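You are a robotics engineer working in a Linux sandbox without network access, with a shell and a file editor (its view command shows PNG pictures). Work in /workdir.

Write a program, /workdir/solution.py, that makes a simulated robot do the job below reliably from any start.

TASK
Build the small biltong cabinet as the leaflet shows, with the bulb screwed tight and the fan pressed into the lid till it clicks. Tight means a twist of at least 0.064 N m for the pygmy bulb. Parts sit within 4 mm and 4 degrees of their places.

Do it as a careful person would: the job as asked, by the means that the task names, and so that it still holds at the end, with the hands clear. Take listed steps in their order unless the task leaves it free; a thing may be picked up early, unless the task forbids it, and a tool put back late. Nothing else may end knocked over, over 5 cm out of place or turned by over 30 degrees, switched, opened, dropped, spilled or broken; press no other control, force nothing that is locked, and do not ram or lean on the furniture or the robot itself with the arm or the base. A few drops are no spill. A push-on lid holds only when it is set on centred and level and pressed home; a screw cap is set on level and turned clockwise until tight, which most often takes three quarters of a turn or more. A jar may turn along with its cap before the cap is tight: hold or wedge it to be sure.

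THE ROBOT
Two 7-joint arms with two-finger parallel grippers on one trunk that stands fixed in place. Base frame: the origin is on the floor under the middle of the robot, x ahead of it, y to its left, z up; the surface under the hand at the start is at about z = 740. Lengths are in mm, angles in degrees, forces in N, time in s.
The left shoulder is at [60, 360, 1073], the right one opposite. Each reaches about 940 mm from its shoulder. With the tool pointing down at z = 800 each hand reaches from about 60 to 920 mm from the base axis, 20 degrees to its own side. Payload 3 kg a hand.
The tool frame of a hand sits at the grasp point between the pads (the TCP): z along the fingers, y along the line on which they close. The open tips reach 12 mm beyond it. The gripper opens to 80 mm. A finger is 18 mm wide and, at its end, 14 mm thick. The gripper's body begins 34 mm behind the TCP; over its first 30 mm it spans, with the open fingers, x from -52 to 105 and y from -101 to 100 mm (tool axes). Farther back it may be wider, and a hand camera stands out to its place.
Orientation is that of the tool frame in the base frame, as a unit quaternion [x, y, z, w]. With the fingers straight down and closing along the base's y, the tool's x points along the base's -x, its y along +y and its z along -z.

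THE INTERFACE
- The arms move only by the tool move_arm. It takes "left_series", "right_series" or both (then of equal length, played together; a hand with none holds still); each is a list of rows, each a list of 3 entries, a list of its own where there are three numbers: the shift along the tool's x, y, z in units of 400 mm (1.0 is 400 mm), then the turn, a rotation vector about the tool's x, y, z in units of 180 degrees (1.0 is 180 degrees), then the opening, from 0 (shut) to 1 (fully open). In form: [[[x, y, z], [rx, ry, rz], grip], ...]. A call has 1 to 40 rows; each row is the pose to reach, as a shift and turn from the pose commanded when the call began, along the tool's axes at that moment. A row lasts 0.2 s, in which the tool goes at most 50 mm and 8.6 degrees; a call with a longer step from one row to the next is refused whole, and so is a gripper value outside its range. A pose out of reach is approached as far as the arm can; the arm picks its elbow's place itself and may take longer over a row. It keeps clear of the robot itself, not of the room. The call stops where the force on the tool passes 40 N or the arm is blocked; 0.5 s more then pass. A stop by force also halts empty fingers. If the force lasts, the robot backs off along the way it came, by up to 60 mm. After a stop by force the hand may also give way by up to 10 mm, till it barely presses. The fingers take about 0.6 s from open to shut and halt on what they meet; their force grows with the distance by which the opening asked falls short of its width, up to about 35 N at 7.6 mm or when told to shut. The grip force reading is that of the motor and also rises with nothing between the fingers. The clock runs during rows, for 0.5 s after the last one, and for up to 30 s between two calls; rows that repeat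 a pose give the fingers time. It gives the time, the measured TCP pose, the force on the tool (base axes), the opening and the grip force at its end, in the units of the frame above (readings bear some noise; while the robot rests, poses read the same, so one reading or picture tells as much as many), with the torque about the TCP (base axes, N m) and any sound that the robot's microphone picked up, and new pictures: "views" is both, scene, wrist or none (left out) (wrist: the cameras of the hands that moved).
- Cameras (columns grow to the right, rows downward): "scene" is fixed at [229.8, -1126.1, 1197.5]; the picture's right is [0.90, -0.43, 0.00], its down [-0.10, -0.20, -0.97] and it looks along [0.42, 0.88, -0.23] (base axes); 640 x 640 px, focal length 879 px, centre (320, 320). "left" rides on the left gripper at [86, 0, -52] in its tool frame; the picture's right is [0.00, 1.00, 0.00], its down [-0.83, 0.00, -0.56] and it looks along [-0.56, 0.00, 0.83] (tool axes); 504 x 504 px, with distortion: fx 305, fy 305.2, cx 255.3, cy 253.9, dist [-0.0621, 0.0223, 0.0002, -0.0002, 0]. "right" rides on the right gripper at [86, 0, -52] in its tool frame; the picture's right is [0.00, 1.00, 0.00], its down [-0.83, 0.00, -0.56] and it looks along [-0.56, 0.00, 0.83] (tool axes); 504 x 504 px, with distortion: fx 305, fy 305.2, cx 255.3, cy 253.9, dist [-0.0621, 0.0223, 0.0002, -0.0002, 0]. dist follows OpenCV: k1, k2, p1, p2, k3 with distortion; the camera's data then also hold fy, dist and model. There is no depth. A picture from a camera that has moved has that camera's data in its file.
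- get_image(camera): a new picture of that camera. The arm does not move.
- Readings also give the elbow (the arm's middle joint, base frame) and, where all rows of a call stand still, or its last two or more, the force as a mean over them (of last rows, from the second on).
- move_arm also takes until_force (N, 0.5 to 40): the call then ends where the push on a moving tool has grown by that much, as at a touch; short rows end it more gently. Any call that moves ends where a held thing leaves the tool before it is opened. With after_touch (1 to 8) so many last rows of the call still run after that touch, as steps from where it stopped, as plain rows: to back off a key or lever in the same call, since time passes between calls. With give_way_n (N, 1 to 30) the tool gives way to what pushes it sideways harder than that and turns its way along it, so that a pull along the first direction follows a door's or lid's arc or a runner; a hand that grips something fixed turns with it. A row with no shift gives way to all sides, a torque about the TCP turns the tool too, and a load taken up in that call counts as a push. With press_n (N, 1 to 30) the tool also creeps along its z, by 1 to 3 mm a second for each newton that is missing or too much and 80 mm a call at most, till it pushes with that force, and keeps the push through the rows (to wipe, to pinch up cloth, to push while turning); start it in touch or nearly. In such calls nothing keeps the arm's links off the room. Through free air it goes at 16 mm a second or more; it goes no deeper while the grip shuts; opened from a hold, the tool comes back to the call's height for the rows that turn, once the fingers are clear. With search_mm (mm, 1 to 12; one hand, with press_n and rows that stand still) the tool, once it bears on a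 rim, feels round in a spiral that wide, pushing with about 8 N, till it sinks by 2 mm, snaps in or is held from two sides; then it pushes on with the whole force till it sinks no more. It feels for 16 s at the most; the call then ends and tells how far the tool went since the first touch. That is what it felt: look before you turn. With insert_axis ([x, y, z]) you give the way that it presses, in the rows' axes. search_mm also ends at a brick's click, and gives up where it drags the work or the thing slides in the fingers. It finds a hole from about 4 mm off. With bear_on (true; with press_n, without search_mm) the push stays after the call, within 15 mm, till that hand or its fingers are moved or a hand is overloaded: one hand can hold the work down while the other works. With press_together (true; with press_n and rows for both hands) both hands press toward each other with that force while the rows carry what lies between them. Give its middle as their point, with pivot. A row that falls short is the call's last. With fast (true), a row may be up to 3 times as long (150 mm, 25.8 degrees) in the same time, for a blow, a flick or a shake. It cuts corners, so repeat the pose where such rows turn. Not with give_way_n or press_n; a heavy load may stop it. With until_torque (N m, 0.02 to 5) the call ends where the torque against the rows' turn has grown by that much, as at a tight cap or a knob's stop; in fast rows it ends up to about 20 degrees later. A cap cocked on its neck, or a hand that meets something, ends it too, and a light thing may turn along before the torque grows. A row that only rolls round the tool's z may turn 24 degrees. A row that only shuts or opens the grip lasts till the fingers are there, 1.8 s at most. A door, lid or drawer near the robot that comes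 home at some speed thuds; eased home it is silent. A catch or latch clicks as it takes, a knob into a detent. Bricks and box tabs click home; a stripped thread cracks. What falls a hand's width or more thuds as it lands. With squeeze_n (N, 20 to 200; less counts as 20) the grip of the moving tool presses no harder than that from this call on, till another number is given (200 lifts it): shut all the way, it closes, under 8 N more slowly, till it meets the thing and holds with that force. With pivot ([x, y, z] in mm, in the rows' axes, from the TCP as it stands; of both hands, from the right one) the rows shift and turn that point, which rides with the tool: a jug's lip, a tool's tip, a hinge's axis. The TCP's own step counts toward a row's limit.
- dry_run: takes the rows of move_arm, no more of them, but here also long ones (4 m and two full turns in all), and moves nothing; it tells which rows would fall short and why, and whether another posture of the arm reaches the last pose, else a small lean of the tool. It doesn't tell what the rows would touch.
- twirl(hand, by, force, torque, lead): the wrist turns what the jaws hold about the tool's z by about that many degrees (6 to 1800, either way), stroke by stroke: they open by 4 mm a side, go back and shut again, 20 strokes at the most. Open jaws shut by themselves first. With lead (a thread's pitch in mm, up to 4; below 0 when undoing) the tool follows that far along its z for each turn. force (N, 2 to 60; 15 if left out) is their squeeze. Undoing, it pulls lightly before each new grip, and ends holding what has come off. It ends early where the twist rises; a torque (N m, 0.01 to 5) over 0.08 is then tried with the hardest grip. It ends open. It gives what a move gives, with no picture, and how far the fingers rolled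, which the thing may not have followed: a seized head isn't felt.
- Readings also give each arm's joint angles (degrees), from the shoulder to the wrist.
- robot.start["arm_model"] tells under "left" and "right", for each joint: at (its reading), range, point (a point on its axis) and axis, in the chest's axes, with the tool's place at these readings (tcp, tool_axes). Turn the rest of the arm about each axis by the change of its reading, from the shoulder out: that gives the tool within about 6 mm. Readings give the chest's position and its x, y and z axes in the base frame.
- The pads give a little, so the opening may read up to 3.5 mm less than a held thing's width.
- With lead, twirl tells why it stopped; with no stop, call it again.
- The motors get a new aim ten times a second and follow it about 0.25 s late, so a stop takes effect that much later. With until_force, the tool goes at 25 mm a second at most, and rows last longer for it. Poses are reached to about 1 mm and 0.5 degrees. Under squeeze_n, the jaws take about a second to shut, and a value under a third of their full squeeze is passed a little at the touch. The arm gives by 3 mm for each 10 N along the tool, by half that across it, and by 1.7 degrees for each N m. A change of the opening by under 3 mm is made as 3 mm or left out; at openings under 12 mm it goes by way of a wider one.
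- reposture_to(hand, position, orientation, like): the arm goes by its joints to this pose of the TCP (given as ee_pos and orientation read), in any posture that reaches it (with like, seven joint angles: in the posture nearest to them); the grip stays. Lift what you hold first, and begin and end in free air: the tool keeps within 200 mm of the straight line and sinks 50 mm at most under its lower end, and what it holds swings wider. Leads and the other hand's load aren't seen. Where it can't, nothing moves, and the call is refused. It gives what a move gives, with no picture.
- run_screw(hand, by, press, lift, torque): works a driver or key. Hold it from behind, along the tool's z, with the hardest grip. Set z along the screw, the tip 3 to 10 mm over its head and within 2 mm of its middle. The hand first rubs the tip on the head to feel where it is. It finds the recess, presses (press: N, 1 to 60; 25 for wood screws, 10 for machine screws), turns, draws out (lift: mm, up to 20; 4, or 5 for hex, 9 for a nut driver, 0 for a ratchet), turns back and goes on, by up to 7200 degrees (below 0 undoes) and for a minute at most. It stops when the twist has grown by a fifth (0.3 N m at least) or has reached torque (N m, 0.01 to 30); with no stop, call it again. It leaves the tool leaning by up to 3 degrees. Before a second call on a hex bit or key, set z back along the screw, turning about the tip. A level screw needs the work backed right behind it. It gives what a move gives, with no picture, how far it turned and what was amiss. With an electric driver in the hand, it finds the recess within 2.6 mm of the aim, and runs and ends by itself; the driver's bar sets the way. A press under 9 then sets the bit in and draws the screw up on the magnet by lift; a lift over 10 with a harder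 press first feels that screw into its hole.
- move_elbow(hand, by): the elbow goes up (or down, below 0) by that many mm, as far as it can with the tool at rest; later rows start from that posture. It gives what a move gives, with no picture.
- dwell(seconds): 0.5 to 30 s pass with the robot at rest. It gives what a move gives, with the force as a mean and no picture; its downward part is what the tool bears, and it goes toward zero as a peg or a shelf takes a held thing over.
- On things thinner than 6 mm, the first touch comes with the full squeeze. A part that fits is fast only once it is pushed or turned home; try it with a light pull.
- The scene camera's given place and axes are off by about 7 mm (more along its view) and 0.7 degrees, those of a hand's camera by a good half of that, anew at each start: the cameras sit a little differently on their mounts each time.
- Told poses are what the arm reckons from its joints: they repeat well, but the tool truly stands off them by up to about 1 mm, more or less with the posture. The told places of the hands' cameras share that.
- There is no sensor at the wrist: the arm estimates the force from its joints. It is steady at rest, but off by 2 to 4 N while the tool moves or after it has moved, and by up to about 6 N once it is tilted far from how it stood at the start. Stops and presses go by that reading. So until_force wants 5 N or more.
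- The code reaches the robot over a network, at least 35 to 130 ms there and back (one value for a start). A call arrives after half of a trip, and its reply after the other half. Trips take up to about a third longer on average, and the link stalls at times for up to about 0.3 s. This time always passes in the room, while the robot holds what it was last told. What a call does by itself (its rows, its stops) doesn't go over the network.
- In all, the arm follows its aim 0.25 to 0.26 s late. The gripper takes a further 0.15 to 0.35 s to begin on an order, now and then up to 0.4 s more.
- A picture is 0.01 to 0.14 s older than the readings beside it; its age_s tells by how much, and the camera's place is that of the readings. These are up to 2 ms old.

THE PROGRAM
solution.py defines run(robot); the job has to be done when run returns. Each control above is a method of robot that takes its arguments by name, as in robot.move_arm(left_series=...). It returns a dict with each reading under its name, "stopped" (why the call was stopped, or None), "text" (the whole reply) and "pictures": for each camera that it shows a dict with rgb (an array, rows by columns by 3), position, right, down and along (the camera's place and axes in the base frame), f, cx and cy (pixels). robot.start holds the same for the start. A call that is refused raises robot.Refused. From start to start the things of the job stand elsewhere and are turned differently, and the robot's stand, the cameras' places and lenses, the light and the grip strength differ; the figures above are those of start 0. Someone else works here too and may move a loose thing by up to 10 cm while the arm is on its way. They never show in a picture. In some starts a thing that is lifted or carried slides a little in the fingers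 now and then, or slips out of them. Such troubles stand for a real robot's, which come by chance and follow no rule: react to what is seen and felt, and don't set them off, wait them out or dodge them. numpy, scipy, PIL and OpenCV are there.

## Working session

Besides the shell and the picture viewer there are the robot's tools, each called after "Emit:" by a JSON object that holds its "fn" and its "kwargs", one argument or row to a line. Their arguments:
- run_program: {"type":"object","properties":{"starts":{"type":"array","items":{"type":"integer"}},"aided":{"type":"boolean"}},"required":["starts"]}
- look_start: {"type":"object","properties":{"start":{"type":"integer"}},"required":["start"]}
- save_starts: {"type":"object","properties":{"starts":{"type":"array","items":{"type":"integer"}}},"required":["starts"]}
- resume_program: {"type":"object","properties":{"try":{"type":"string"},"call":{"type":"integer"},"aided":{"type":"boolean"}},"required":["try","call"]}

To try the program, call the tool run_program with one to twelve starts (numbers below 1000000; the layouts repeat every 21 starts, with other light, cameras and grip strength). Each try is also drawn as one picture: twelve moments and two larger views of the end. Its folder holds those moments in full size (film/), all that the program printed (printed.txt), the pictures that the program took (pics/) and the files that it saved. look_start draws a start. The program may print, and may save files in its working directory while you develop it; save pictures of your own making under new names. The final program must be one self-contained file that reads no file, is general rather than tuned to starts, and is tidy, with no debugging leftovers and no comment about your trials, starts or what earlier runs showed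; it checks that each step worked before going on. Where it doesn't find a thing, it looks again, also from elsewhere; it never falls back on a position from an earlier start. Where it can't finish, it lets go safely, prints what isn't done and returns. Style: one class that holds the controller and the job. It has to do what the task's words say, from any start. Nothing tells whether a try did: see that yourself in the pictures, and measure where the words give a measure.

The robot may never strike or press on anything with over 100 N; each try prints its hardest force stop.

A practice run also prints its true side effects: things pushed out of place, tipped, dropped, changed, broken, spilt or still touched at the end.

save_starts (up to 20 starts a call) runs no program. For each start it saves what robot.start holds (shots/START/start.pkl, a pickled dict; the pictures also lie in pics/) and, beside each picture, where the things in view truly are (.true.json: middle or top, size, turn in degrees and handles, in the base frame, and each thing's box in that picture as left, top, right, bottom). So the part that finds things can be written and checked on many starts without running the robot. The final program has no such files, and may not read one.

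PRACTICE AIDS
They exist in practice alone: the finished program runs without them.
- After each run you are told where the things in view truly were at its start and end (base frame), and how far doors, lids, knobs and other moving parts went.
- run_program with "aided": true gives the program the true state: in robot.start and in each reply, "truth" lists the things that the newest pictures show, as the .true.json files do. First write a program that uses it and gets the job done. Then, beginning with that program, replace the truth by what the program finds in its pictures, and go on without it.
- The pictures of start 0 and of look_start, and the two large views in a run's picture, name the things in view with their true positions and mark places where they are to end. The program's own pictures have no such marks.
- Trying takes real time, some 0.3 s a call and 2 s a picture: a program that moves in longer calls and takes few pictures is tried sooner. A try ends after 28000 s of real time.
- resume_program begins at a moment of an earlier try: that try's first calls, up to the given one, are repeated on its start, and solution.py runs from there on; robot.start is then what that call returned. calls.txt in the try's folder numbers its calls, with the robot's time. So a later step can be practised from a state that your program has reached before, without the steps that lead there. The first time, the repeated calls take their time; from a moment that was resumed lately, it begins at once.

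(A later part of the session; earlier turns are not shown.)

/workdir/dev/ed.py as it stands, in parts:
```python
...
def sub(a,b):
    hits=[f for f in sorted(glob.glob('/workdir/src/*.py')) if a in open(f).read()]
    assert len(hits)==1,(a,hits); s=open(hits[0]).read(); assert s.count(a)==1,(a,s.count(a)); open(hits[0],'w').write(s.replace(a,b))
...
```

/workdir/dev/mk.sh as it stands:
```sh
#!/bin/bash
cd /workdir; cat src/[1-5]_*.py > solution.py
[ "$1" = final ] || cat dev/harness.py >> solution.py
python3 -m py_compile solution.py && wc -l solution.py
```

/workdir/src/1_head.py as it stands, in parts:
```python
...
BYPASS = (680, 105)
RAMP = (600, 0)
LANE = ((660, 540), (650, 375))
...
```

```bash
cd /workdir && sed -n 401,800p src/5_job.py; cat dev/harness.py
```

```text
        """Where the load may have slid to, how loosely that is known, and how much it is doubted."""
        part = self.load.part
        return [(self.raised(self.load_pose(), -slide), leeway, doubt)
                for slide, leeway, doubt in ((0, 1, 0), (5, 2.5, 0.05), (12, 2.5, 0.06), (19, 3.5, 0.07))
                if slide < part.bulk[:, 2].max() - part.grip[1] + 15]

    def panel_guesses(self, view):
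        """Where a held panel may have slid or swung to. Seen edge on, only the taper of its long edges tells."""
        part, pose, pivot = self.load.part, self.load_pose(), view.tool @ self.load.pivot
        sights = [(view, self.moved(pose, part.shape[np.abs(part.shape[:, 2, 1]) > 0.9]), view.gripper, True)]
        slid, swung = np.r_[0, 0.5, 25, 0.2, 0, 0.3, np.zeros(6)], np.r_[0, 0.5, 4, 0.2, 15, 0.3, np.zeros(6)]
        guesses = [(pose, 1, 0)]
        for spread, k, least, starts in ((slid, 2, 2, (0, -12, -24)), (swung, 4, SWUNG, (0, -8, 8))):
            for start in starts:
                x = self.refine(sights, pivot, spread, (5, 4, 3, 2, 2, 1.5, 1.5), start * np.eye(12)[k])
                if abs(x[k]) > least:
                    guess = pivot @ self.frame((0, 0, x[2]), (0, x[4], 0)) @ inv(pivot) @ pose
                    guesses.append((guess, 1, 0.03 * (abs(x[2]) > SLID) + 0.03 * (abs(x[4]) > SWUNG)))
        return guesses

    def has_shifted(self):
        """Whether the load was seen to slide or turn in the fingers since it was gripped."""
        shift = inv(self.load.pivot) @ self.load.held @ inv(self.load.true_grip) @ self.load.pivot
        return abs(shift[2, 3]) > SLID or norm(self.turn_of(shift)) > SWUNG

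    def load_pose(self):
        return self.tool[self.load.hand] @ self.load.held

    def height_over(self, seat):
        return self.load_pose()[2, 3] - seat[2, 3]

    def sink(self, seat, height, force, step=1.5):
        """Lower the load to a height over its seat. Tells whether it touched something on the way."""
        hand, drop = self.load.hand, self.height_over(seat) - height
        return drop > 0 and self.move(hand, self.raised(self.tool[hand], -drop), step, until_force=force)

    def let_go(self):
        """Open, draw the fingers off, and rise to where the camera sees the part. Till then it counts as astray."""
        hand, part, sideways = self.load.hand, self.load.part, self.load.spare
        self.lost[part.name], self.load = self.load_pose(), None
        self.set_jaws(hand, part.jaws[1])
        if sideways:
            self.go(hand, self.tool[hand] @ self.frame((0, 0, -part.size[1] - 15)), 12)
        self.go(hand, self.raised(self.tool[hand], 35), 12)
        self.go(hand, self.in_reach(hand, self.raised(self.tool[hand], self.standoff(part) - 35)))
        del self.lost[part.name]

    def lower_to(self, place):
        """Carry the load to a place and lower it till it rests. Tells whether it got all the way down."""
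        load = self.load
        self.travel(load.hand, self.raised(place, 40) @ inv(load.held))
        self.see_load(self.look(load.hand))
        self.go(load.hand, self.raised(place, 40) @ inv(load.held), 15)
        for force in (7, 12):
            self.sink(place, 12, force, 4) or self.sink(place, -10, force)
            if self.height_over(place) < 12:
                return True
        return False

    def put_down(self, spot):
        """Stand the load at a spot of the table. Tells its pose."""
        place = self.easiest_turn(self.frame((*spot, TABLE)))
        if not self.lower_to(place):
            raise RuntimeError(f"something is in the way of the {self.load.part.name}")
        self.let_go()
        return place

    def free_hands(self):
        """Put a load down: back where it stood, in its rack or socket, or on free table and as upright as may be."""
        if not self.load:
            return
        part, origin = self.load.part, self.load.origin
        homes = [pose for rack, pose in self.racks if rack is part.rack and part.name != "post" and self.is_vacant(part, pose)]
        if part.name == "bulb":
            homes = [self.raised(self.cabinet, STEPS[0][1][2] + part.stop)]
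        place = self.easiest([turned for home in (homes if origin is None else [origin]) for turned in self.turns(home)])
        for tilt in part.tilts:
            place = self.easiest(*self.free_places(tilt)) if place is None else place
        if place is None:
            raise RuntimeError(f"there is no room for the {part.name}")
        stands = self.lower_to(place) and place[2, 2] > 0.99
        self.let_go()
        if stands:
            self.loose.append((part, place))
        else:
            self.lost[part.name] = place

    def free_places(self, tilt):
        """Poses of the load on free table, tilted so that the hand leans less, and what speaks against each."""
        part, tool = self.load.part, inv(self.load.held)
        rest = min((self.frame(turn=tool[:3, 1] * turn) for turn in (tilt, -tilt)), key=lambda rest: (rest @ tool)[2, 2])
        bulk = self.apply(rest, part.bulk)
        rest = self.frame((*-bulk.mean(0)[:2], TABLE - bulk[:, 2].min())) @ rest
        points = self.obstacles(self.things() + self.racks)
        places, costs = [], []
        for spot in np.mgrid[575:900:30, -240:660:30, :1].reshape(3, -1).T:
            gap = norm((points - spot)[:, :2], axis=1).min() - np.ptp(bulk[:, :2], axis=0).max() / 2
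            far = self.overreach(part.hands[0], self.frame(spot + (0, 0, TABLE + part.grip[1])) @ FINGERS_DOWN) > -15
            for yaw in range(0, 360, 20) if gap > 12 else ():
                places.append(self.frame(spot, (0, 0, yaw)) @ rest)
                costs.append(0.03 * norm((spot - self.load_pose()[:3, 3])[:2]) + max(0, 50 - gap) + 60 * far)
        return places, costs

    def easiest(self, places, costs=0):
        """Of the places for the load, the one that suits the arm best; None if it has no room or reach at any."""
        load, points = self.load, self.obstacles(self.things() + self.racks)
        tools = [place @ inv(load.held) for place in places]
        costs = np.add([self.strain(load.hand, tool, load.part.heading) for tool in tools], costs)
        roomy = (k for k in np.argsort(costs) if costs[k] < np.inf and self.room(load.hand, tools[k], points) > 4)
        return next((places[k] for k in islice(roomy, 80) if self.gets_to(load.hand, self.raised(tools[k], -20))), None)

    def turns(self, place):
        """The ways round in which the load fits a place."""
        return [place @ self.frame(turn=(0, 0, turn)) for turn in range(0, 360, self.load.part.symmetry or 10)]

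    def easiest_turn(self, place):
        easiest = self.easiest(self.turns(place))
        if easiest is None:
            raise RuntimeError(f"the {self.load.part.name} can't be brought to its place as it is held")
        return easiest

    # ------------------------------------------------------------------ fitting a part

    def between_supports(self, view, part, seat):
        """A seat, corrected by where the two posts or panels that take the part's ends truly stand."""
        kind, support = ("end panel", "end panel") if part.name == "rod" else ("post", "post top")
        poses = [pose for other, pose in self.things() if other.name == kind]
        poses = sorted(poses, key=lambda pose: norm(pose[:2, 3] - seat[:2, 3]))[:2]
        shifts = []
        for pose in poses:
            found, quality = self.fit([view], self.parts[support], pose, (2, 2, 0, 0, 0, 0))
            shifts.append((found - pose)[:3, 3] * (quality > 0.8 * self.parts[support].sure))
        span = poses[1][:3, 3] - poses[0][:3, 3]
        turn = np.degrees(np.cross(span, shifts[1] - shifts[0])[2] / (span @ span))
        return self.frame(np.mean(shifts, axis=0)) @ seat @ self.frame(turn=(0, 0, turn))

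    def inspect(self, place):
        """Carry the load to where the camera sees both it and the cabinet; measure both, and tell the seat."""
        load = self.load
        outward, up = load.part.overlook
        for _ in range(3):
            aside = self.frame(outward * self.unit(place[:3, 3] * (1, 1, 0)) + (0, 0, up))
            self.travel(load.hand, self.cabinet @ aside @ place @ inv(load.held))
            view = self.look(load.hand)
            if not self.see_load(view) and load.part.name == "bulb":
                raise RuntimeError("the bulb is askew in the fingers")
            if load.part.name == "lid":
                return self.cabinet @ place
            if self.see_cabinet(view):
                if load.part.name in ("end panel", "clear panel", "rod"):
                    return self.between_supports(view, load.part, self.cabinet @ place)
                return self.cabinet @ place
            self.find_cabinet(load.hand)
        raise RuntimeError("the cabinet is hidden")

    def line_up(self, seat):
        """Bring the load true over its seat. Each correction ends going down, as the insertion will."""
        hand, part = self.load.hand, self.load.part
        over = self.raised(seat, part.rim + HOVER)
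        self.go(hand, self.raised(over, max(0, self.height_over(over))) @ inv(self.load.held))
        self.go(hand, self.raised(over, 3) @ inv(self.load.held), 20)
        ends = np.array([(-1, 0, 0), (1, 0, 0)]) * part.size[0] * (part.symmetry > 0)
        for attempt in range(6):
            pose = self.load_pose()
            turn = self.turn_of(over @ inv(pose))
            if attempt and np.abs(self.apply(over, ends) - self.apply(pose, ends))[:, :2].max() < part.tolerance:
                return
            turn *= np.abs(turn) > (0.35, 0.35, 0.1 if part.symmetry else 5)
            goal = self.frame(over[:3, 3], turn) @ self.frame(-pose[:3, 3]) @ self.tool[hand]
            self.play(hand, [self.raised(goal, height) for height in (6, 10, 7, 4, 2, 0)])

    def engages(self, seat):
        """Lower the load past the rim of its seat. Tells whether it went in."""
        load, part, is_panel = self.load, self.load.part, "panel" in self.load.part.name
        depth = 9 if is_panel else max(6, 0.55 * (part.rim - part.stop))
        touched = self.sink(seat, part.rim - depth, 7)
        over = self.height_over(seat) - part.rim
        caught = over > 3.5 - depth
        if touched and caught:  # the touch tells better than the eye how low it hangs in the fingers
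            load.held = inv(self.tool[load.hand]) @ self.raised(self.load_pose(), -over)
        if is_panel and not caught:  # caught by one corner, it gives way without a push
            before = load.held
            self.see_load(self.look(load.hand))
            caught = norm(self.turn_of(inv(before) @ load.held)) > SWUNG
            load.held = load.held if caught else before
        return not caught

    def slides_home(self, seat):
        """Lower an engaged load, with more force where it sticks. Tells whether it came to rest in its seat."""
        part = self.load.part
        for force in (8, 12, 18):
            touched = self.sink(seat, part.stop + 12, force, 4) or self.sink(seat, part.stop - 15, force)
            if self.height_over(seat) < part.stop + 3.5:
                return touched
        return self.height_over(seat) < part.rim / 2

    def approach(self, seat):
        """Carry the load towards its seat by the way on which a fall would do the least harm."""
        load, route = self.load, []
        if "panel" in load.part.name and load.origin is not None:
            route = zip(LANE, (self.load_pose(), seat))
        elif load.part.name == "post" and self.missing_in_cabinet("post") == len(SOCKETS):
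            route = [(BYPASS, seat)]
        elif load.part.name == "rod":  # crosswise, it bridges the cabinet
            crosswise = self.easiest_turn(self.raised(seat, 50) @ self.frame(turn=(0, 0, 90)))
            route = [(RAMP, crosswise), (self.cabinet[:2, 3], crosswise)]
        for spot, pose in route:
            goal = self.frame((*spot, TABLE), self.turn_of(pose)) @ inv(load.held)
            self.cross(load.hand, goal, self.tool[load.hand][2, 3])

    def square_up(self):
        """Stand a panel on the table between loosened fingers and grip it anew: then it is level, at a known height."""
        load, hand, part = self.load, self.load.hand, self.load.part
        place = self.frame((*STAND, TABLE), (0, 0, self.yaw_of(self.load_pose())))
        self.lower_to(place)
        self.load = None
        self.set_jaws(hand, 12)
        self.move(hand, place @ inv(load.true_grip), 5)
        self.set_jaws(hand, 0)
        self.load, load.held = load, inv(self.tool[hand]) @ place
        self.go(hand, self.raised(self.tool[hand], 55))
        view = self.look(hand)
        pose, quality = self.fit([view], part, self.load_pose(), (12, 0.5, 1.5, 0.2, 0, 0.3))
        load.held = load.true_grip = inv(view.tool) @ pose if quality > PLAUSIBLE else load.held

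    def set_in(self, place):
        """Set the load into its place, aiming anew and a little aside after each miss. Tells the seat."""
        hand, part, is_panel = self.load.hand, self.load.part, "panel" in self.load.part.name
        place = inv(self.cabinet) @ self.easiest_turn(self.cabinet @ place)
        self.approach(self.cabinet @ place)
        for attempt, aside in enumerate(ASIDES):
            if is_panel and attempt % 3 == 0 and (attempt or self.load.origin is None):
                self.square_up()
            seat = self.inspect(place)
            if is_panel and self.has_shifted():
                self.square_up()
                seat = self.inspect(place)
            self.line_up(seat @ self.frame(1.5 * part.tolerance * np.array((*aside, 0))))
            if self.engages(seat) and self.slides_home(seat):
                return seat
            self.go(hand, self.raised(self.tool[hand], part.rim + 15 - self.height_over(seat)), 10)
        raise RuntimeError(f"the {part.name} doesn't go in")

    def screw_tight(self):
        """Turn the bulb in till a twist well over the one asked for no longer moves it."""
        load = self.load
        self.play(load.hand, [self.tool[load.hand]] * 3, press_n=6)
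        self.load, tight = None, 0
        for _ in range(6):
            reply = self.call("twirl", hand=load.hand, by=90 if tight else 720, force=15, torque=0.15, lead=2.8)
            tight = tight + 1 if "rose to the torque" in reply["text"] else 0
            if tight == 2 or "on nothing" in reply["text"]:
                break
        self.load = load
        return tight == 2

    def press_till_click(self, seat):
        for force in (14, 22, 30):
            if not self.clicked():
                self.sink(seat, -14, force)

    def clicked(self):
        return "snap" in self.sounds or "click" in self.sounds

    def press_from_above(self, hand, part, pose, force):
        """Push a part that stands in its place down with the shut fingertips."""
        self.set_jaws(hand, 0)
        above = self.frame(self.apply(pose, (0, 0, part.top + 22))) @ self.attitude(self.split(hand, self.tool[hand])[5])
< truncated lines 269-312 >
...  pose, offset = self.examine(hand, part, seat)
        if offset > 4 or not fast:
            self.loose.append((part, pose))
            raise RuntimeError(f"the {part.name} doesn't sit right")
        self.built.append((part, place))

    # ------------------------------------------------------------------ the job

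    def clear_site(self, margin):
        """Put the fan aside if it lies within so much of the cabinet's site."""
        fan, site = self.parts["fan"], self.frame((*SITE, TABLE)) @ self.parts["base"].box
        if all(self.outside(site, pose[:3, 3]) < margin for part, pose in self.loose if part is fan):
            self.fetch(fan)
            self.loose.append((fan, self.put_down(SIDING)))

    def place_base(self):
        """Bring the base to the site, or back to it if someone has moved it."""
        base = self.parts["base"]
        if self.built:
            if norm(self.cabinet[:2, 3] - SITE) < 12 and abs(self.wrapped(self.yaw_of(self.cabinet), 180)) < 8:
                return
            self.loose.append((self.built.pop()[0], self.cabinet))
        self.fetch(base)
        self.cabinet = self.nearest_turn(base, self.put_down(SITE), np.eye(4))
        self.built.append((base, np.eye(4)))

    def attempt(self, action, *arguments):
        """Carry out a step; after a setback, start it afresh."""
        for remaining in (4, 3, 2, 1, 0):
            try:
                self.free_hands()
                return action(*arguments)
            except RuntimeError as setback:
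                print(f"Setback: {setback}.")
                if not remaining:
                    raise

    def withdraw(self):
        """Leave the hands empty and clear of the work, whatever has gone wrong."""
        for _ in range(3):
            try:
                self.free_hands()
                for hand in SHOULDER:
                    self.park(hand)
                return
            except RuntimeError as setback:
                print(f"Setback: {setback}.")
                if self.load:
                    self.move(self.load.hand, self.raised(self.tool[self.load.hand], -200), 4, until_force=7)
                    self.let_go()

    def build(self):
        try:
            self.survey()
            self.attempt(self.clear_site, 40)
            self.attempt(self.place_base)
            for hand in SHOULDER:
                self.attempt(self.calibrate, hand)
                self.attempt(self.place_base)
            for name, position, turn in STEPS:
                if name == "post" and self.missing_in_cabinet(name) == len(SOCKETS):
                    self.attempt(self.clear_site, 150)  # the hand needs that much room beside the posts
                self.attempt(self.install, self.parts[name], self.frame(position, (0, 0, turn)))
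            print("The cabinet is built.")
        except (RuntimeError, LookupError) as setback:
            left = (["base"] + [name for name, _, _ in STEPS])[len(self.built):]
            print(f"Stopped, as {setback}. Not done: {', '.join(left)}.")
        self.withdraw()


def run(robot):
    CabinetBuilder(robot).build()


# ---------------- dev harness
import pickle, time, traceback, sys, builtins
np.set_printoptions(precision=1, suppress=True, linewidth=220)
NAMES={'cabinet base':'base','pygmy bulb':'bulb','slotted drip shield':'shield','grooved post':'post','notched end panel':'end panel','clear wide panel':'clear panel','hanging rod':'rod','cabinet lid':'lid','blue fan':'fan'}
def log(*a): builtins.print(*a,file=open('log.txt','a'))
def print(*a):
    log(*a)
    if not str(a[0]).startswith('Setback'): builtins.print(*a)
DROP={}; UPTO=99; TMAX=3000; RNG=np.random.default_rng()
RANGE={'base':230,'bulb':300,'shield':400,'fan':260,'post':400,'end panel':720,'clear panel':800,'rod':560,'lid':680}
class Spy:
    def __init__(s, r): s.r=r; s.start=r.start; s.Refused=r.Refused; s.n=0; s.truth=None; s.t=0; s.B=None; s.inhand=None; s.fuse=None; s.verbose=0; s.dry=0
    def __getattr__(s, k):
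        def f(**kw):
            if k=='dry_run':
                rep=s.r.dry_run(**kw); s.n+=1; s.dry+=1; return rep
            L=s.B and s.B.load; cut=False
            if L and k=='move_arm' and s.fuse is not None and L.hand+'_series' in kw:
                rows=kw[L.hand+'_series']; P=np.array([[0,0,0]]+[r[0] for r in rows])*400; d=np.cumsum(norm(np.diff(P,axis=0),axis=1))
                if d[-1]<s.fuse: s.fuse-=d[-1]
                else:
                    i=max(0,int(np.argmax(d>=s.fuse))-1); rows=(rows+[rows[-1]]*3)[:min(40,i+4)]; s.fuse=None; cut=True
                    kw=dict(kw); kw[L.hand+'_series']=[[a,b,min(1,(L.part.jaws[0]+10)/80) if j>=i else g] for j,(a,b,g) in enumerate(rows)]
            rep=getattr(s.r,k)(**kw); s.n+=1; s.t=rep.get('t',s.t)
            if cut: rep=dict(rep,stopped='(rig) the held thing left the tool')
            if k=='get_image': s.truth=rep.get('truth')
            else:
                h='left' if 'left_series' in kw or kw.get('hand')=='left' else 'right'
                if rep.get('heard'): log(f'   [{s.n}] t={s.t:.0f} HEARD',rep['heard'])
                if rep['stopped'] and 'as much as was asked' not in rep['stopped'] and 'twist' not in rep['stopped']: log(f'   [{s.n}] t={s.t:.0f} STOP',rep['stopped'][:120],rep[h+'_ee_pos'],rep[h+'_gripper_width'],rep[h+'_joint angles'] if 'blocked' in rep['stopped'] else '')
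                if kw.get('press_n',0) and len(kw[h+'_series'])>3: log('   drag',s.B.tool[h][:3,3],'->',rep[h+'_ee_pos'],rep[h+'_ft_force'],s.B.split(h,s.B.tool[h])[3:])
                if k=='twirl': log('   twirl',rep.get('fingers rolled'),rep[h+'_ee_pos'],(rep['stopped'] or '')[-30:])
                s.last=rep
                if k=='reposture_to': log(f'   [{s.n}] REPOSTURE',s.B.joints[h],'->',rep[h+'_joint angles'])
                if (k=='move_arm' and not rep['stopped'] and norm((s.B.tool[h]@np.r_[np.array(kw[h+'_series'][-1][0])*400,1])[:3]-rep[h+'_ee_pos'])>4 and not kw.get('press_n')): log(f'   [{s.n}] SHORT',k,rep[h+'_ee_pos'],rep[h+'_joint angles'],rep['text'][:s.verbose].replace('\n',' '))
            L=s.B and s.B.load
            if L and k!='get_image' and 'left the tool' in str(rep['stopped']):
                s.r.dwell(seconds=1); s.n+=1
                for cam in('scene',L.hand):
                    r2=s.r.get_image(camera=cam); s.n+=1
                    cv2.imwrite(f'drop{s.n}_{cam}.png',r2['pictures'][cam]['rgb'][:,:,::-1])
                    log('   FELL',L.part.name,'from',L.origin[:3,3],'bottom',s.B.load_pose()[2,3].round(),[(t['centre'],t['tilt']) for t in r2.get('truth',[]) if NAMES.get(t['name'])==L.part.name and all(norm(s.B.centre(p,P)-t['centre'])>15 for p,P in s.B.things() if p is L.part)],cam)
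            elif L and rep.get('truth') and k!='get_image':
                T=s.B.frame(rep[L.hand+'_ee_pos'],Rotation.from_quat(rep[L.hand+'_orientation']).as_rotvec(degrees=True))
                tr=[t for t in rep['truth'] if NAMES.get(t['name'])==L.part.name]
                if tr:
                    t=min(tr,key=lambda t:norm(s.B.centre(L.part,T@L.held)-t['centre'])); c=s.B.apply(inv(T),t['centre'])
                    if not hasattr(L,'c'): L.c=c
                    if norm(c-L.c)>3: log(f"   [{s.n}] t={s.t:.0f} DRIFT {L.part.name}",c-L.c,'tilt',t['tilt'],'at',t['centre'],'tcp',T[:3,3],'w',rep[L.hand+'_gripper_width']); L.c=c
            return rep
        return f
class Dev(CabinetBuilder):
    nv=0; late=False
    def look(s, hand):
        if s.robot.t>TMAX and not s.late: s.late=True; raise LookupError('OUT OF TEST TIME')
        v=super().look(hand); s.nv+=1; v.id=s.nv; v.truth=s.robot.truth
        cv2.imwrite(f'v{v.id:03d}.png', v.rgb.astype(np.uint8)[:,:,::-1])
        pickle.dump(dict({k:x for k,x in vars(v).items() if k not in('rgb','chroma')},grey=s.grey[hand],mount_error=dict(s.mount_error),width=dict(s.width),loose=[(p.name,P) for p,P in s.loose],built=[(p.name,P) for p,P in s.built],cabinet=s.cabinet,load=s.load and dict(vars(s.load),part=s.load.part.name),call=s.robot.n,mounts=s.mounts,greys=s.grey,opening=s.opening,racks=[(next(p.name for p in s.parts.values() if p.rack is r),P) for r,P in s.racks],lost=s.lost),open(f'v{v.id:03d}.pkl','wb'))
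        return v
    def vs(s, view, part, pose):
        n={'post top':'post'}.get(part.name,part.name)
        tr=[t for t in view.truth or [] if NAMES.get(t['name'])==n]
        if not tr: return ''
        zc={'base':28.5,'lid':16,'shield':38.5}.get(n,part.box[2,3]); c=s.apply(pose,(0,0,zc))
        t=min(tr,key=lambda t:norm(c-t['centre']))
        return f"err {c-t['centre']} tilt {t['tilt']}"+(f" dyaw {s.wrapped(s.yaw_of(pose)-t['yaw'],90):.1f}" if part.symmetry else '')
    def fit(s, views, part, pose, spread, pivot=None, slack=3):
        P,q=super().fit(views,part,pose,spread,pivot,slack); view=views[-1]
        who=sys._getframe(1).f_code.co_name
        if who=='attune': log('   pads q%.2f'%q,(P-pose)[:3,3]); return P,q
        if who=='fit_resting': who=sys._getframe(2).f_code.co_name
        pv=pose if pivot is None else pivot; d=inv(pv)@P@inv(pose)@pv
        pickle.dump((view.id,who,part.name,pose,spread,pivot,P,q),open('fits.pkl','ab'))
        if who=='see_load': s.qs.append(round(q,2))
        elif who not in('scan','search','<listcomp>','see_loose','search_fallen','fit_free','<genexpr>'): log(f'   v{view.id} {who} {part.name} q{q:.2f} at {P[:3,3]} d {d[:3,3]} {s.turn_of(d)}',s.vs(view,part,P))
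        return P,q
    def see_load(s, view):
        s.qs=[]; L=s.load; h=L.held
        try: return super().see_load(view)
        finally: d=inv(L.pivot)@L.held@inv(h)@L.pivot; log(f'   v{view.id} see_load {L.part.name} q',*s.qs,f'd {d[:3,3]} {s.turn_of(d)}',s.vs(view,L.part,view.tool@L.held))
    def see_loose(s, view, part, pose):
        P,q=super().see_loose(view,part,pose); log(f'   v{view.id} see_loose {part.name} q{q:.2f} at {P[:3,3]} d {(P-pose)[:3,3]} {s.turn_of(inv(pose)@P)}',s.vs(view,part,P)); return P,q
    def scan(s, views, parts):
        n=len(s.loose); super().scan(views,parts); log(f'   v{s.nv} scan:',*[f'{p.name}({P[0,3]:.0f},{P[1,3]:.0f},{P[2,3]:.0f})' for p,P in s.loose[n:]])
    def choose_grasp(s, part, pose, *a):
        w=super().choose_grasp(part,pose,*a)
        if w: st=s.split(w.hand,pose@w.tool); log(f'   grasp {part.name} {w.hand} {st} cost {w.cost:.0f} over {s.overreach(w.hand,pose@w.tool):.0f} dry {s.robot.dry}',*(['REGRIP',inv(w.held)[:3,3],s.split('left',inv(w.held))[3:5]] if w.spare else []))
        else: log('   no grasp',part.name,pose[:3,3])
        return w
    def sink(s, seat, height, force, step=1.5):
        h=super().sink(seat,height,force,step)
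        if step<4 or h: log(f'   sink to {height:.1f} F{force}: {s.height_over(seat):.1f}',h,(inv(seat)@s.load_pose())[:2,3],s.robot.last[s.load.hand+'_ft_force'])
        return h
    def set_jaws(s, hand, opening, **k):
        super().set_jaws(hand,opening,**k); log(f'   [{s.robot.n}] t={s.robot.t:.0f} jaws {opening} -> {s.width[hand]}',s.tool[hand][:3,3])
    def line_up(s, seat):
        n=s.robot.n; super().line_up(seat); d=inv(seat)@s.load_pose(); log(f'   lined up in {s.robot.n-n}',d[:3,3].round(2).tolist(),s.turn_of(d).round(2).tolist())
    def calibrate(s, hand):
        super().calibrate(hand); m=s.mount_error[hand]; log('   mount',hand,m[:3,3].round(2).tolist(),s.turn_of(m).round(2).tolist(),'cab',s.cabinet[:3,3],round(s.yaw_of(s.cabinet),2))
    def tell(s, part, P): return f'({s.centre(part,P).round().astype(int)}|{np.degrees(np.arccos(np.clip(P[2,2],-1,1))):.0f})'.replace(' ',',')
    def search_fallen(s, views, part, floor):
        t0=time.time(); H=super().search_fallen(views,part,floor); s.lastview=views[-1]
        log(f'   v{s.nv} search_fallen {part.name} {time.time()-t0:.0f}s',*[f'{q:.2f}{s.tell(part,P)}' for P,q in sorted(H,key=lambda h:-h[1])[:4]],'truth',{(*t['centre'],t['tilt']) for v in views for t in v.truth or [] if NAMES.get(t['name'])==part.name and t['tilt']>3}); return H
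    def fit_free(s, views, part, pose):
        P,q=super().fit_free(views,part,pose); s.qs=getattr(s,'qs',[])+[round(q,2)]; s.lastview=views[-1]; return P,q
    def confirm(s, part, guess):
        s.qs=[]; r=super().confirm(part,guess); log(f'   v{s.nv} confirm {s.tell(part,guess)} q',*s.qs,r[0]>min(part.sure+0.06,0.58),s.tell(part,r[1]),s.vs(s.lastview,part,r[1])); return r
    def slide_out(s, part, pose):
        r=super().slide_out(part,pose); log(f'   [{s.robot.n}] t={s.robot.t:.0f} slid',s.tell(part,pose),'->',s.tell(part,s.lost[part.name]),r); return r
    def square_up(s):
        log('   SQUARE'); super().square_up()
    def lower_to(s, place):
        L=s.load; log(f'   lower_to {L.part.name} {s.tell(L.part,place)} tool',s.split(L.hand,place@inv(L.held)).round()); return super().lower_to(place)
    def pick(s, way, pose):
        n=way.part.name; s.robot.fuse=None
        if RNG.random()<DROP.get(n,0)*(1 if s.fresh else 0.0): s.robot.fuse=RNG.uniform(10,RANGE[n]+250*(n=='fan' and len(s.built)>10)); log('   FUSE',n,round(s.robot.fuse))
        r=super().pick(way,pose); s.fresh=s.fresh and not r
        if not r: log('   pick failed')
        return r
    def engages(s, seat): s.robot.fuse=None; return super().engages(seat)
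    def install(s, part, place):
        if len(s.built)>=UPTO: raise LookupError('END OF TEST')
        return super().install(part,place)
    def attempt(s, action, *a):
        s.fresh=True
        log(f'== [{s.robot.n}] t={s.robot.t:.0f} real={time.time()-T0:.0f}',action.__name__,a and getattr(a[0],'name',a[0]),'J',*[np.round(j[:3]).astype(int) for j in s.joints.values()])
        return super().attempt(action,*a)
def run(robot):
    global T0; T0=time.time()
    try:
        R=Spy(robot); R.B=Dev(R); R.B.build()
    except Exception: print(traceback.format_exc()[-600:])
def A(x):
    if isinstance(x,tuple): return np.array(x[1])
    if isinstance(x,dict): return {k:A(v) for k,v in x.items()}
    if isinstance(x,list): return [A(v) for v in x]
    return x
def restore(robot):
    global T0; T0=time.time(); R=Spy(robot); st=dict(robot.start)
    if not st.get('pictures') or len(st['pictures'])<3: st['pictures']={h:robot.get_image(camera=h)['pictures'][h] for h in SHOULDER}
    R.start=st; B=R.B=Dev(R)
    if 'STATE' in globals():
        d=A(STATE); B.mount_error=d['mount_error']; B.grey={h:np.float32(g) for h,g in d['greys'].items()}; B.mounts=d['mounts']; B.cabinet=d['cabinet']; B.opening=d['opening']
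        B.loose=[(B.parts[n],P) for n,P in d['loose']]; B.built=[(B.parts[n],P) for n,P in d['built']]
        B.load=d['load'] and SimpleNamespace(**dict(d['load'],part=B.parts[d['load']['part']]))
        if hasattr(B,'racks'): B.racks=[(B.parts[n].rack,P) for n,P in d['racks']] if d['racks'] else [(p.rack,P) for p,P in B.loose if p.rest]+[(B.parts['post'].rack,B.frame((x,y,746))) for x in (738,802) for y in (353,417)]; B.lost=d.get('lost') or {}
    return B
```

```bash
cd /workdir && sed -n 662,716p src/5_job.py; cat dev/t34.py; cat dev/mkexp.sh; cat dev/x3.py; cat dev/sum.sh
```

```text
    def clicked(self):
        return "snap" in self.sounds or "click" in self.sounds

    def press_from_above(self, hand, part, pose, force):
        """Push a part that stands in its place down with the shut fingertips."""
        self.set_jaws(hand, 0)
        above = self.frame(self.apply(pose, (0, 0, part.top + 22))) @ self.attitude(self.split(hand, self.tool[hand])[5])
        self.fly(hand, self.raised(above, 20))
        self.move(hand, self.raised(above, -32), 1.5, until_force=force)
        self.go(hand, self.in_reach(hand, self.raised(above, self.standoff(part) - 30)), 20)
        self.set_jaws(hand, part.jaws[1])

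    def examine(self, hand, part, seat):
        """Look at a part that was let go, from more sides if it seems amiss: its pose, and how far off that is."""
        fits, place = [], inv(self.cabinet) @ seat
        for turn in (0, 60, -60):
            view = self.view_from(hand, self.apply(seat, (0, 0, part.top)), 250, turn) if turn else self.look(hand)
            if turn and part.name != "lid" and self.see_cabinet(view):
                seat = self.cabinet @ place
            pose, quality = self.fit([view], part, seat, (3, 3, 10, 1, 1, 3))
            offset = norm(self.apply(pose, part.bulk) - self.apply(seat, part.bulk), axis=1).mean()
            if quality > max(PLAUSIBLE, 0.6 * part.sure):
                if offset < 4:
                    return pose, offset
                fits.append((quality, pose, offset))
        if not fits:
            self.lost[part.name] = seat
            raise RuntimeError(f"the {part.name} is not where it was put")
        return max(fits, key=lambda fit: fit[0])[1:]

    def install(self, part, place):
        """One of the leaflet's steps, checked by eye."""
        if part.name == "lid":
            self.find_cabinet(part.hands[0])
        self.fetch(part)
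        hand, self.sounds = self.load.hand, ""
        seat = self.set_in(place)
        fast = True
        if part.name == "bulb":
            fast = self.screw_tight()
        if part.name == "fan":
            self.press_till_click(seat)
        self.let_go()
        if part.name == "fan":
            if not self.clicked():
                self.press_from_above(hand, part, seat, 30)
            fast = self.clicked()
        pose, offset = self.examine(hand, part, seat)
        if offset > 4 and part.top > 100:
            self.press_from_above(hand, part, pose, 15)
            pose, offset = self.examine(hand, part, seat)
        if offset > 4 or not fast:
            self.loose.append((part, pose))
            raise RuntimeError(f"the {part.name} doesn't sit right")
        self.built.append((part, place))
import sys; sys.argv=['x','q']
exec(open('smoke.py').read())
class S2(S):
    def go(s,hand,goal,step=40):
        super().go(hand,goal,step)
        if s.load and s.load.part.name in NAMES_ and step>20: print(s.load.part.name[:5],s.load_pose()[:3,3].round().astype(int),end=' ')
    def fetch(s,part): print(); super().fetch(part)
NAMES_=('post','bulb','shield','end panel','clear panel','rod','lid','fan')
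k=0; st=pickle.load(open(f'/workdir/shots/{k}/start.pkl','rb')); R=Fake(st); B=R.B=S2(R); B.log=[]
B.truth=json.load(open(f'/workdir/shots/{k}/pics/000_scene.true.json'))['things']; B.build(); print(R.n,R.rows,B.log)
#!/bin/bash
# usage: mkexp.sh expfile [run:view]   builds solution.py = src + harness + state + experiment
cd /workdir; cat src/[1-5]_*.py dev/harness.py > solution.py
if [ -n "$2" ]; then python3 - "$2" >> solution.py <<'P'
import sys,pickle,base64,numpy as np
run,i=sys.argv[1].split(':'); d=pickle.load(open(f'/workdir/runs/{run}/v{int(i):03d}.pkl','rb'))
def L(x):
    if isinstance(x,np.ndarray): return ('A',x.tolist())
    if isinstance(x,dict): return {k:L(v) for k,v in x.items()}
    if isinstance(x,(list,tuple)): return [L(v) for v in x]
    if isinstance(x,np.generic): return x.item()
    return x
st={k:d.get(k) for k in('mount_error','greys','loose','built','cabinet','load','opening','racks','lost')}; st['mounts']={h:[np.mean(m,0)]*20 for h,m in d['mounts'].items()}
print('STATE=',repr(L(st))); print('call',d['call'],file=sys.stderr)
P
fi
cat dev/$1 >> solution.py; python3 -m py_compile solution.py
def run(robot):
    try:
        B=restore(robot); B.robot.verbose=260; part=B.parts['clear panel']; pose=B.lost.pop(part.name); B.loose.append((part,pose))
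        print(robot.start['left_joint angles'],robot.start['left_elbow'],robot.start['left_ee_pos'])
        try: B.install(part,B.frame(STEPS[9][1],(0,0,90)))
        except RuntimeError as e: print(e, traceback.format_exc()[-700:])
        print(B.robot.last['left_joint angles'],B.robot.last['left_elbow'])
    except Exception: print(traceback.format_exc()[-900:])
#!/bin/bash
# usage: sum.sh runnumber
for d in /workdir/runs/$1_start*; do echo "## $(basename $d): $(tail -1 $d/log.txt | cut -c1-110)"; grep -E "Setback|FELL|HEARD|STOP|DRIFT|scan:$" $d/log.txt | grep -v "HEARD snap" | cut -c1-170 | sed 's/  */ /g' | uniq | head -${2:-12}; done
```

```bash
cd /workdir && cat dev/smoke.py; cat dev/drops.py; cat dev/ed.py
```

```text
from t1 import *
class Fake:
    class Refused(Exception): pass
    def __init__(s,st):
        s.start=st; s.B=None; s.n=0; s.rows=0; s.worst=-99; s.roll=0
        s.T={h:CabinetBuilder.frame(st[h+'_ee_pos'],Rotation.from_quat(st[h+'_orientation']).as_rotvec(degrees=True)) for h in SHOULDER}; s.w={h:80 for h in SHOULDER}
        s.M={h:inv(s.T[h])@CabinetBuilder.camera_pose(CabinetBuilder,st['pictures'][h]) for h in SHOULDER}
    def rep(s,**k):
        r=dict(stopped='x' if k.get('until_force') and s.B.load and (s.T[s.B.load.hand]@s.B.load.held)[2,3]<(s.B.seatz-7) else None,text='rose to the torque',heard='snap')
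        for h in SHOULDER: r.update({h+'_ee_pos':s.T[h][:3,3].tolist(),h+'_orientation':Rotation.from_matrix(s.T[h][:3,:3]).as_quat().tolist(),h+'_gripper_width':s.w[h],h+'_joint angles':[0]*7})
        return r
    def move_arm(s,**k):
        h='left' if 'left_series' in k else 'right'; rows=k[h+'_series']; assert 1<=len(rows)<=40; json.dumps(k); s.n+=1; s.rows+=len(rows); T0=s.T[h]
        for d,r,g in rows:
            T=T0@s.B.frame(np.array(d)*400,np.array(r)*180); D=inv(s.T[h])@T
            assert norm(D[:3,3])<=50 and norm(s.B.turn_of(D))<=8.6,(D,h); assert 0<=g<=1
            s.T[h]=T; s.worst=max(s.worst,s.B.overreach(h,T)); s.roll=max(s.roll,abs(s.B.split(h,T)[5]-s.B.bearing(h,T)-ROLL_MIDDLE[h]))
        s.w[h]=g*80 if g>0 else s.B.cur.jaws[0]
        return s.rep(**k)
    def dry_run(s,**k): return {'text':'every row is in reach'}
    def twirl(s,**k): s.w[k['hand']]=41; return s.rep(**k)
    def get_image(s,camera):
        C=s.T[camera]@s.M[camera]; p=dict(s.start['pictures'][camera],position=C[:3,3],right=C[:3,0],down=C[:3,1],along=C[:3,2]); s.pics=getattr(s,'pics',0)+1; return {'pictures':{camera:p}}
class S(CabinetBuilder):
    def fit(s,views,part,pose,spread,pivot=None,slack=3):
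        view=views[-1]; n=len(s.outline(view,s.shape_at(part,pose),s.screens(view,part,pose))[0])
        if (V or n<25) and sys._getframe(2).f_code.co_name!="scan": print('   ',sys._getframe(1).f_code.co_name,getattr(part,"name",""),n,s.split(view.hand,view.tool))
        return pose,1.
    seatz=0
    def slides_home(s,seat): s.seatz=seat[2,3]+s.load.part.stop; r=super().slides_home(seat); s.seatz=0; return r
    def refine(s,*a): return np.zeros(12)
    def search(s,view,part,height,count=1):
        return [(s.frame(t['centre'][:2]+[0],(0,0,t['yaw']+OFF.get(part.name,90)))@s.frame((0,0,height)),1.) for t in s.truth if NAMES.get(t['name'])==part.name]
    def fetch(s,part): s.cur=part; super().fetch(part); V and print('fetch',part.name,s.split(s.load.hand,s.tool[s.load.hand]))
    def quality(s,*a): return 1
    def choose_grasp(s,part,pose):
        w=super().choose_grasp(part,pose)
        if part.name in('base','shield','lid','fan') or not w or w.cost>60: s.log.append(f"{part.name}:"+(f"{w.hand[0]}{s.split(w.hand,pose@w.tool)[5]:.0f}/{norm(s.split(w.hand,pose@w.tool)[3:5]):.0f}/c{w.cost:.0f}" if w else 'NONE'))
        return w
OFF={'rod':0,'end panel':0,'clear panel':0}
V=sys.argv[1]=='v'
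for k in map(int,sys.argv[2:]):
    st=pickle.load(open(f'/workdir/shots/{k}/start.pkl','rb')); R=Fake(st); B=R.B=S(R); B.log=[]
    B.truth=json.load(open(f'/workdir/shots/{k}/pics/000_scene.true.json'))['things']
    t0=time.time(); B.build(); print(k,R.n,R.rows,R.pics,'over %.0f roll %.0f'%(R.worst,R.roll),'%.0fs'%(time.time()-t0),*B.log)
import sys,glob,re
for d in sorted(glob.glob(f'/workdir/runs/{sys.argv[1]}_start*')):
    L=open(d+'/log.txt').read().split('\n'); print('##',d.split('/')[-1],[l for l in L if l][-1][:70])
    steps='\n'.join(L).split('\n== ')
    for st in steps:
        if not re.search('Setback|Stopped, as (?!END)|Error|SQUARE|pick failed',st): continue
        out=[]
        for l in st.split('\n'):
            l=re.sub(r'\s+',' ',l).replace('[ ','[').replace('. ',' ').replace('.]',']')
            if m:=re.match(r' FUSE \D+(\d+)',l): out.append('f'+m[1])
            elif m:=re.match(r' FELL .*bottom (\d+)\S* (.*) scene',l): out.append('FELL z%s %s'%(m[1],re.sub(r'\.0|[ \[\]]','',m[2])))
            elif m:=re.match(r' v(\d+) confirm (\S+) q (.*) (True|False)',l): out.append(f'v{m[1]}c{m[2]}{max(map(float,m[3].split())):.2f}{m[4][0]}')
            elif m:=re.match(r' grasp \D+ (l|r)\w+ \[(.*?)\] cost (\d+).*?(REGRIP|$)',l):
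                a=[float(x) for x in m[2].split()]; out.append(f"G{m[1]}{(a[3]**2+a[4]**2)**.5:.0f}/c{m[3]}{'R' if m[4] else ''}")
            elif m:=re.match(r' lower_to \D+ (\S+) tool \[(.*)\]',l):
                a=[float(x) for x in m[2].split()]; out.append(f"put{m[1]}{(a[3]**2+a[4]**2)**.5:.0f}")
            elif 'slid' in l and '->' in l: out.append('drag')
            elif 'no grasp' in l: out.append('nograsp')
            elif 'pick failed' in l or 'SQUARE' in l: out.append(l.strip()[:20])
            elif l.startswith('Setback') and 'slipped' not in l: out.append('!'+l[9:60])
            elif 'STOP' in l and 'left the tool' not in l: out.append('STOP'+l.split('STOP')[1][:50])
            elif 'STOP' in l and 'rig' not in l: out.append('REALSLIP')
            elif 'Error' in l: out.append(l[:150])
        print('  ',st.split('\n')[0].split('real=')[1].split(' J ')[0].split(' ',1)[1].replace('install ',''),':',' '.join(out)[:int(sys.argv[2]) if len(sys.argv)>2 else 420])
import glob
def sub(a,b):
    hits=[f for f in sorted(glob.glob('/workdir/src/*.py')) if a in open(f).read()]
    assert len(hits)==1,(a,hits); s=open(hits[0]).read(); assert s.count(a)==1,(a,s.count(a)); open(hits[0],'w').write(s.replace(a,b))
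def method(name,new):
    """replace a whole method by new text ('' deletes it)"""
    import re
    for f in sorted(glob.glob('/workdir/src/*.py')):
        s=open(f).read(); m=re.search(r'(    @staticmethod\n)?    def %s\(.*?(?=\n\n    [@d#]|\n\n\n|\n*\Z)'%name,s,re.S)
        if m:
            open(f,'w').write(s[:m.start()]+new.strip('\n')+s[m.end():] if new else s[:m.start()]+s[m.end()+2:]); return
    raise KeyError(name)
```

```bash
cd /workdir/dev && ./mk.sh && timeout 500 python3 t34.py
```

```text
1776 solution.py


bulb [670  15 808] bulb [627 102 808] bulb [627 102 832] bulb [598 160 832] bulb [598 160 894] bulb [598 160 895] 
shiel [867   5 780] shiel [835  23 780] shiel [835  23 792] shiel [819  32 792] shiel [819  32 804] shiel [724  87 804] shiel [724  87 816] shiel [708  96 816] shiel [708  96 828] shiel [661 123 828] shiel [661 123 876] shiel [598 160 876] shiel [598 160 876] shiel [598 160 876] 
fan [746  -2 804] fan [ 591 -125  804] fan [ 591 -125  780] fan [ 560 -150  780] fan [ 560 -150  780] 
post [738 353 810] post [680 105 810] post [680 105 810] post [538  75 810] post [538  75 816] post [538  75 816] 
post [738 417 810] post [658  75 810] post [658  75 816] post [658  75 816] 
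post [802 353 810] post [538 245 810] post [538 245 816] post [538 245 816] 
post [802 417 810] post [658 245 810] post [658 245 816] post [658 245 816] 
end p [690 555 824] end p [660 540 824] end p [660 540 824] end p [650 375 824] end p [650 375 824] end p [636 283 824] end p [636 283 980] end p [598  45 980] end p [598  45 957] end p [598  75 957] 
end p [750 555 824] end p [660 540 824] end p [660 540 824] end p [650 375 824] end p [650 375 824] end p [604 286 824] end p [604 286 968] end p [598 275 968] end p [598 275 957] end p [598 245 957] 
clear [810 555 824] clear [660 540 824] clear [660 540 824] clear [650 375 824] clear [650 375 824] clear [641 361 824] clear [641 361 968] clear [631 346 968] clear [631 346 980] clear [508 160 980] clear [508 160 957] clear [538 160 957] 
clear [882 554 825] clear [660 540 825] clear [660 540 825] clear [650 375 824] clear [650 375 824] clear [653 358 824] clear [653 358 980] clear [688 160 980] clear [688 160 957] clear [658 160 957] 
rod [ 660 -150  816] rod [629 -59 816] rod [629 -59 936] rod [624 -47 936] rod [624 -47 948] rod [600   0 948] rod [600   0 948] rod [600  34 948] rod [600  34 984] rod [598 160 984] rod [598 160 984] rod [629 160 984] rod [ 629  160 1048] rod [ 629  160 1048] 
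rod [ 694 -150  816] rod [643 -59 816] rod [643 -59 936] rod [635 -47 936] rod [635 -47 948] rod [600   0 948] rod [600   0 948] rod [600  23 948] rod [600  23 960] rod [600  34 960] rod [600  34 984] rod [598 160 984] rod [598 160 984] rod [598 160 984] rod [ 598  160 1048]     between_supports end panel 16 [ 598.   140.  1050.5   -0.     0.    90. ]
rod [ 598  160 1048] 
rod [ 730 -150  816] rod [669 -71 816] rod [669 -71 924] rod [658 -59 924] rod [658 -59 936] rod [647 -47 936] rod [647 -47 948] rod [600   0 948] rod [600   0 948] rod [600  23 948] rod [600  23 960] rod [600  34 960] rod [600  34 984] rod [598 160 984] rod [598 160 984] rod [567 160 984] rod [ 567  160 1048] rod [ 567  160 1048] 
lid [ 883 -187  780] lid [ 860 -159  780] lid [ 860 -159  804] lid [769 -48 804] lid [769 -48 972] lid [758 -34 972] lid [758 -34 984] lid [598 160 984] lid [598 160 972] lid [598 160 972] 
fan [ 560 -150  780] fan [569 -80 780] fan [569 -80 924] fan [579   5 924] fan [579   5 984] fan [581  19 984] fan [581  19 996] fan [589  90 996] fan [ 589   90 1008] fan [ 598  160 1008] fan [ 598  160 1064] fan [ 598  160 1064] The cabinet is built.
402 3329 ['base:l-9/0/c0', 'shield:r205/42/c27', 'fan:r29/0/c0', 'rod:r90/0/c76', 'rod:r90/0/c73', 'lid:r195/21/c12', 'fan:r20/0/c0']
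```

```bash
cd /workdir/dev && python3 - <<'E'
from ed import *
sub("RAMP = (600, 0)","RAMP = (610, -70)")
E
./mk.sh && timeout 500 python3 t34.py | grep -E "^rod"; grep -n -B3 -A25 "v255 " /workdir/runs/034_start72/log.txt | cut -c1-200 | head -60
```

```text
1776 solution.py
rod [ 660 -150  816] rod [610 -70 816] rod [610 -70 936] rod [609 -52 936] rod [609 -52 948] rod [604  36 948] rod [604  36 984] rod [598 160 984] rod [598 160 984] rod [629 160 984] rod [ 629  160 1048] rod [ 629  160 1048] 
rod [ 694 -150  816] rod [610 -70 816] rod [610 -70 936] rod [609 -52 936] rod [609 -52 948] rod [605  18 948] rod [605  18 972] rod [604  36 972] rod [604  36 984] rod [598 160 984] rod [598 160 984] rod [598 160 984] rod [ 598  160 1048]     between_supports end panel 16 [ 598.   140.  1050.5    0.    -0.    90. ]
rod [ 598  160 1048] 
rod [ 730 -150  816] rod [610 -70 816] rod [610 -70 936] rod [609 -52 936] rod [609 -52 948] rod [605  18 948] rod [605  18 972] rod [604  36 972] rod [604  36 984] rod [598 160 984] rod [598 160 984] rod [567 160 984] rod [ 567  160 1048] rod [ 567  160 1048] 
356-   grasp clear panel left [811.1 508.5 893.5  -0.    0.   90.3] cost 21 over -34 dry 8
357-   v254 see_loose clear panel q0.43 at [810.2 551.1 748. ] d [-0.6 -2.5  0. ] [-0.  -0.   0.1] err [ 0.2  2.1 -0. ] tilt 180 dyaw 0.4
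358-   [1257] t=2619 jaws 0 -> 4.0 [810.7 506.7 893.3]
359:   v255 see_load clear panel q 0.45 0.53 0.53 0.53 0.36 0.36 0.32 d [ -2.8  -0.1 -22.4] [-0.1  0.2  0.1] err [ 0.4 -1.8 -0.8] tilt 180 dyaw 0.3
360:   v255 see_cabinet frame q0.55 at [595.3 159.3 739.6] d [-0. -0. -0.] [ 0. -0. -0.] 
361:   v255 between_supports post top q0.50 at [537.   73.3 749.6] d [-0.1  0.2 -0. ] [-0. -0. -0.] err [-0.   0.3  0.1] tilt 0 dyaw 0.2
362:   v255 between_supports post top q0.57 at [533.5 242.9 749.6] d [-0.1 -0.2 -0. ] [ 0. -0. -0.] err [-0.5 -0.1  0.1] tilt 0 dyaw 0.2
363-   lined up in 5 [0.37, 0.25, 177.83] [-0.0, 0.13, 0.05]
364-   sink to 161.0 F7: 169.9 True [-0.2  1.1] [-1.0, -0.5, 1.0]
365-   v256 see_load clear panel q 0.54 d [ 0.7 -0.   1.5] [ 0.  -0.3 -0. ] err [ 0.1 -3.1  1.5] tilt 180 dyaw 0.3
366-   v257 see_load clear panel q 0.56 0.45 0.45 0.43 d [-2.8  0.  -0.9] [-0. -0.  0.] err [-0.4 -1.   0.8] tilt 180 dyaw 0.3
367-   v257 see_cabinet frame q0.54 at [595.1 159.4 739.7] d [-0.2  0.1  0.1] [ 0. -0. -0.] 
368-   v257 between_supports post top q0.52 at [536.8  73.2 749.6] d [-0.1  0.  -0. ] [ 0. -0. -0.] err [-0.2  0.2  0.1] tilt 0 dyaw 0.2
369-   v257 between_supports post top q0.57 at [533.3 243.  749.6] d [-0.  -0.2 -0. ] [0. 0. 0.] err [-0.7 -0.   0.1] tilt 0 dyaw 0.2
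370-   lined up in 2 [0.28, 0.17, 178.59] [-0.16, 0.26, 0.05]
371-   sink to 161.0 F7: 170.3 True [0.  0.7] [-2.8, -1.2, -0.6]
372-   v258 see_load clear panel q 0.56 d [1.2 0.  0.7] [ 0.  -0.9  0. ] err [ 0.  -2.9  1.7] tilt 179 dyaw 0.3
373-   v259 see_load clear panel q 0.58 0.57 0.57 0.57 d [-0.   0.   0.7] [-0.1  0.5  0. ] err [-0.1 -2.9  1.7] tilt 179 dyaw 0.3
374-   v259 see_cabinet frame q0.55 at [595.4 159.5 739.5] d [ 0.3  0.1 -0.1] [ 0. -0.  0.] 
375-   v259 between_supports post top q0.56 at [537.   73.5 749.6] d [-0.2  0.3 -0. ] [-0. -0.  0.] err [0.  0.5 0.1] tilt 0 dyaw 0.2
376-   v259 between_supports post top q0.57 at [533.5 243.  749.6] d [-0.1 -0.2 -0. ] [ 0. -0.  0.] err [-0.5  0.   0.1] tilt 0 dyaw 0.2
377-   lined up in 2 [-0.24, -0.05, 178.28] [-0.02, 0.13, 0.09]
378-   sink to 161.0 F7: 171.2 True [-0.1  1.1] [-0.7, -0.3, 1.1]
379-   v260 see_load clear panel q 0.58 d [ 0.5 -0.   1.4] [ 0. -0.  0.] err [ 0.2 -3.4  2.7] tilt 179 dyaw 0.3
380-   v261 see_load clear panel q 0.56 0.46 0.45 0.46 d [-0.9  0.  -0.4] [-0.1 -0.2  0. ] err [-0.3 -2.2  2. ] tilt 179 dyaw 0.0
381-   v261 see_cabinet frame q0.55 at [595.3 159.7 739.6] d [-0.1  0.2  0. ] [ 0. -0. -0.] 
382-   v261 between_supports post top q0.52 at [537.   73.6 749.6] d [-0.   0.1 -0. ] [ 0. -0. -0.] err [0.  0.6 0.1] tilt 0 dyaw 0.2
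383-   v261 between_supports post top q0.57 at [533.4 243.2 749.6] d [-0.1 -0.2 -0. ] [0. 0. 0.] err [-0.6  0.2  0.1] tilt 0 dyaw 0.2
384-   lined up in 4 [0.0, -0.15, 177.91] [-0.06, -0.22, -0.24]
385-   sink to 161.0 F7: 170.8 True [-2.8  1. ] [-0.7, 0.2, -0.1]
386-   v262 see_load clear panel q 0.59 d [0.6 0.  0.5] [-0.  -0.9 -0. ] err [-0.  -4.1  2.8] tilt 178 dyaw -0.0
387-   v263 see_load clear panel q 0.58 0.44 0.47 0.44 d [ 0.3 -0.   0.8] [-0.   0.5  0. ] err [-0.4 -4.3  2.7] tilt 178 dyaw 0.0
```

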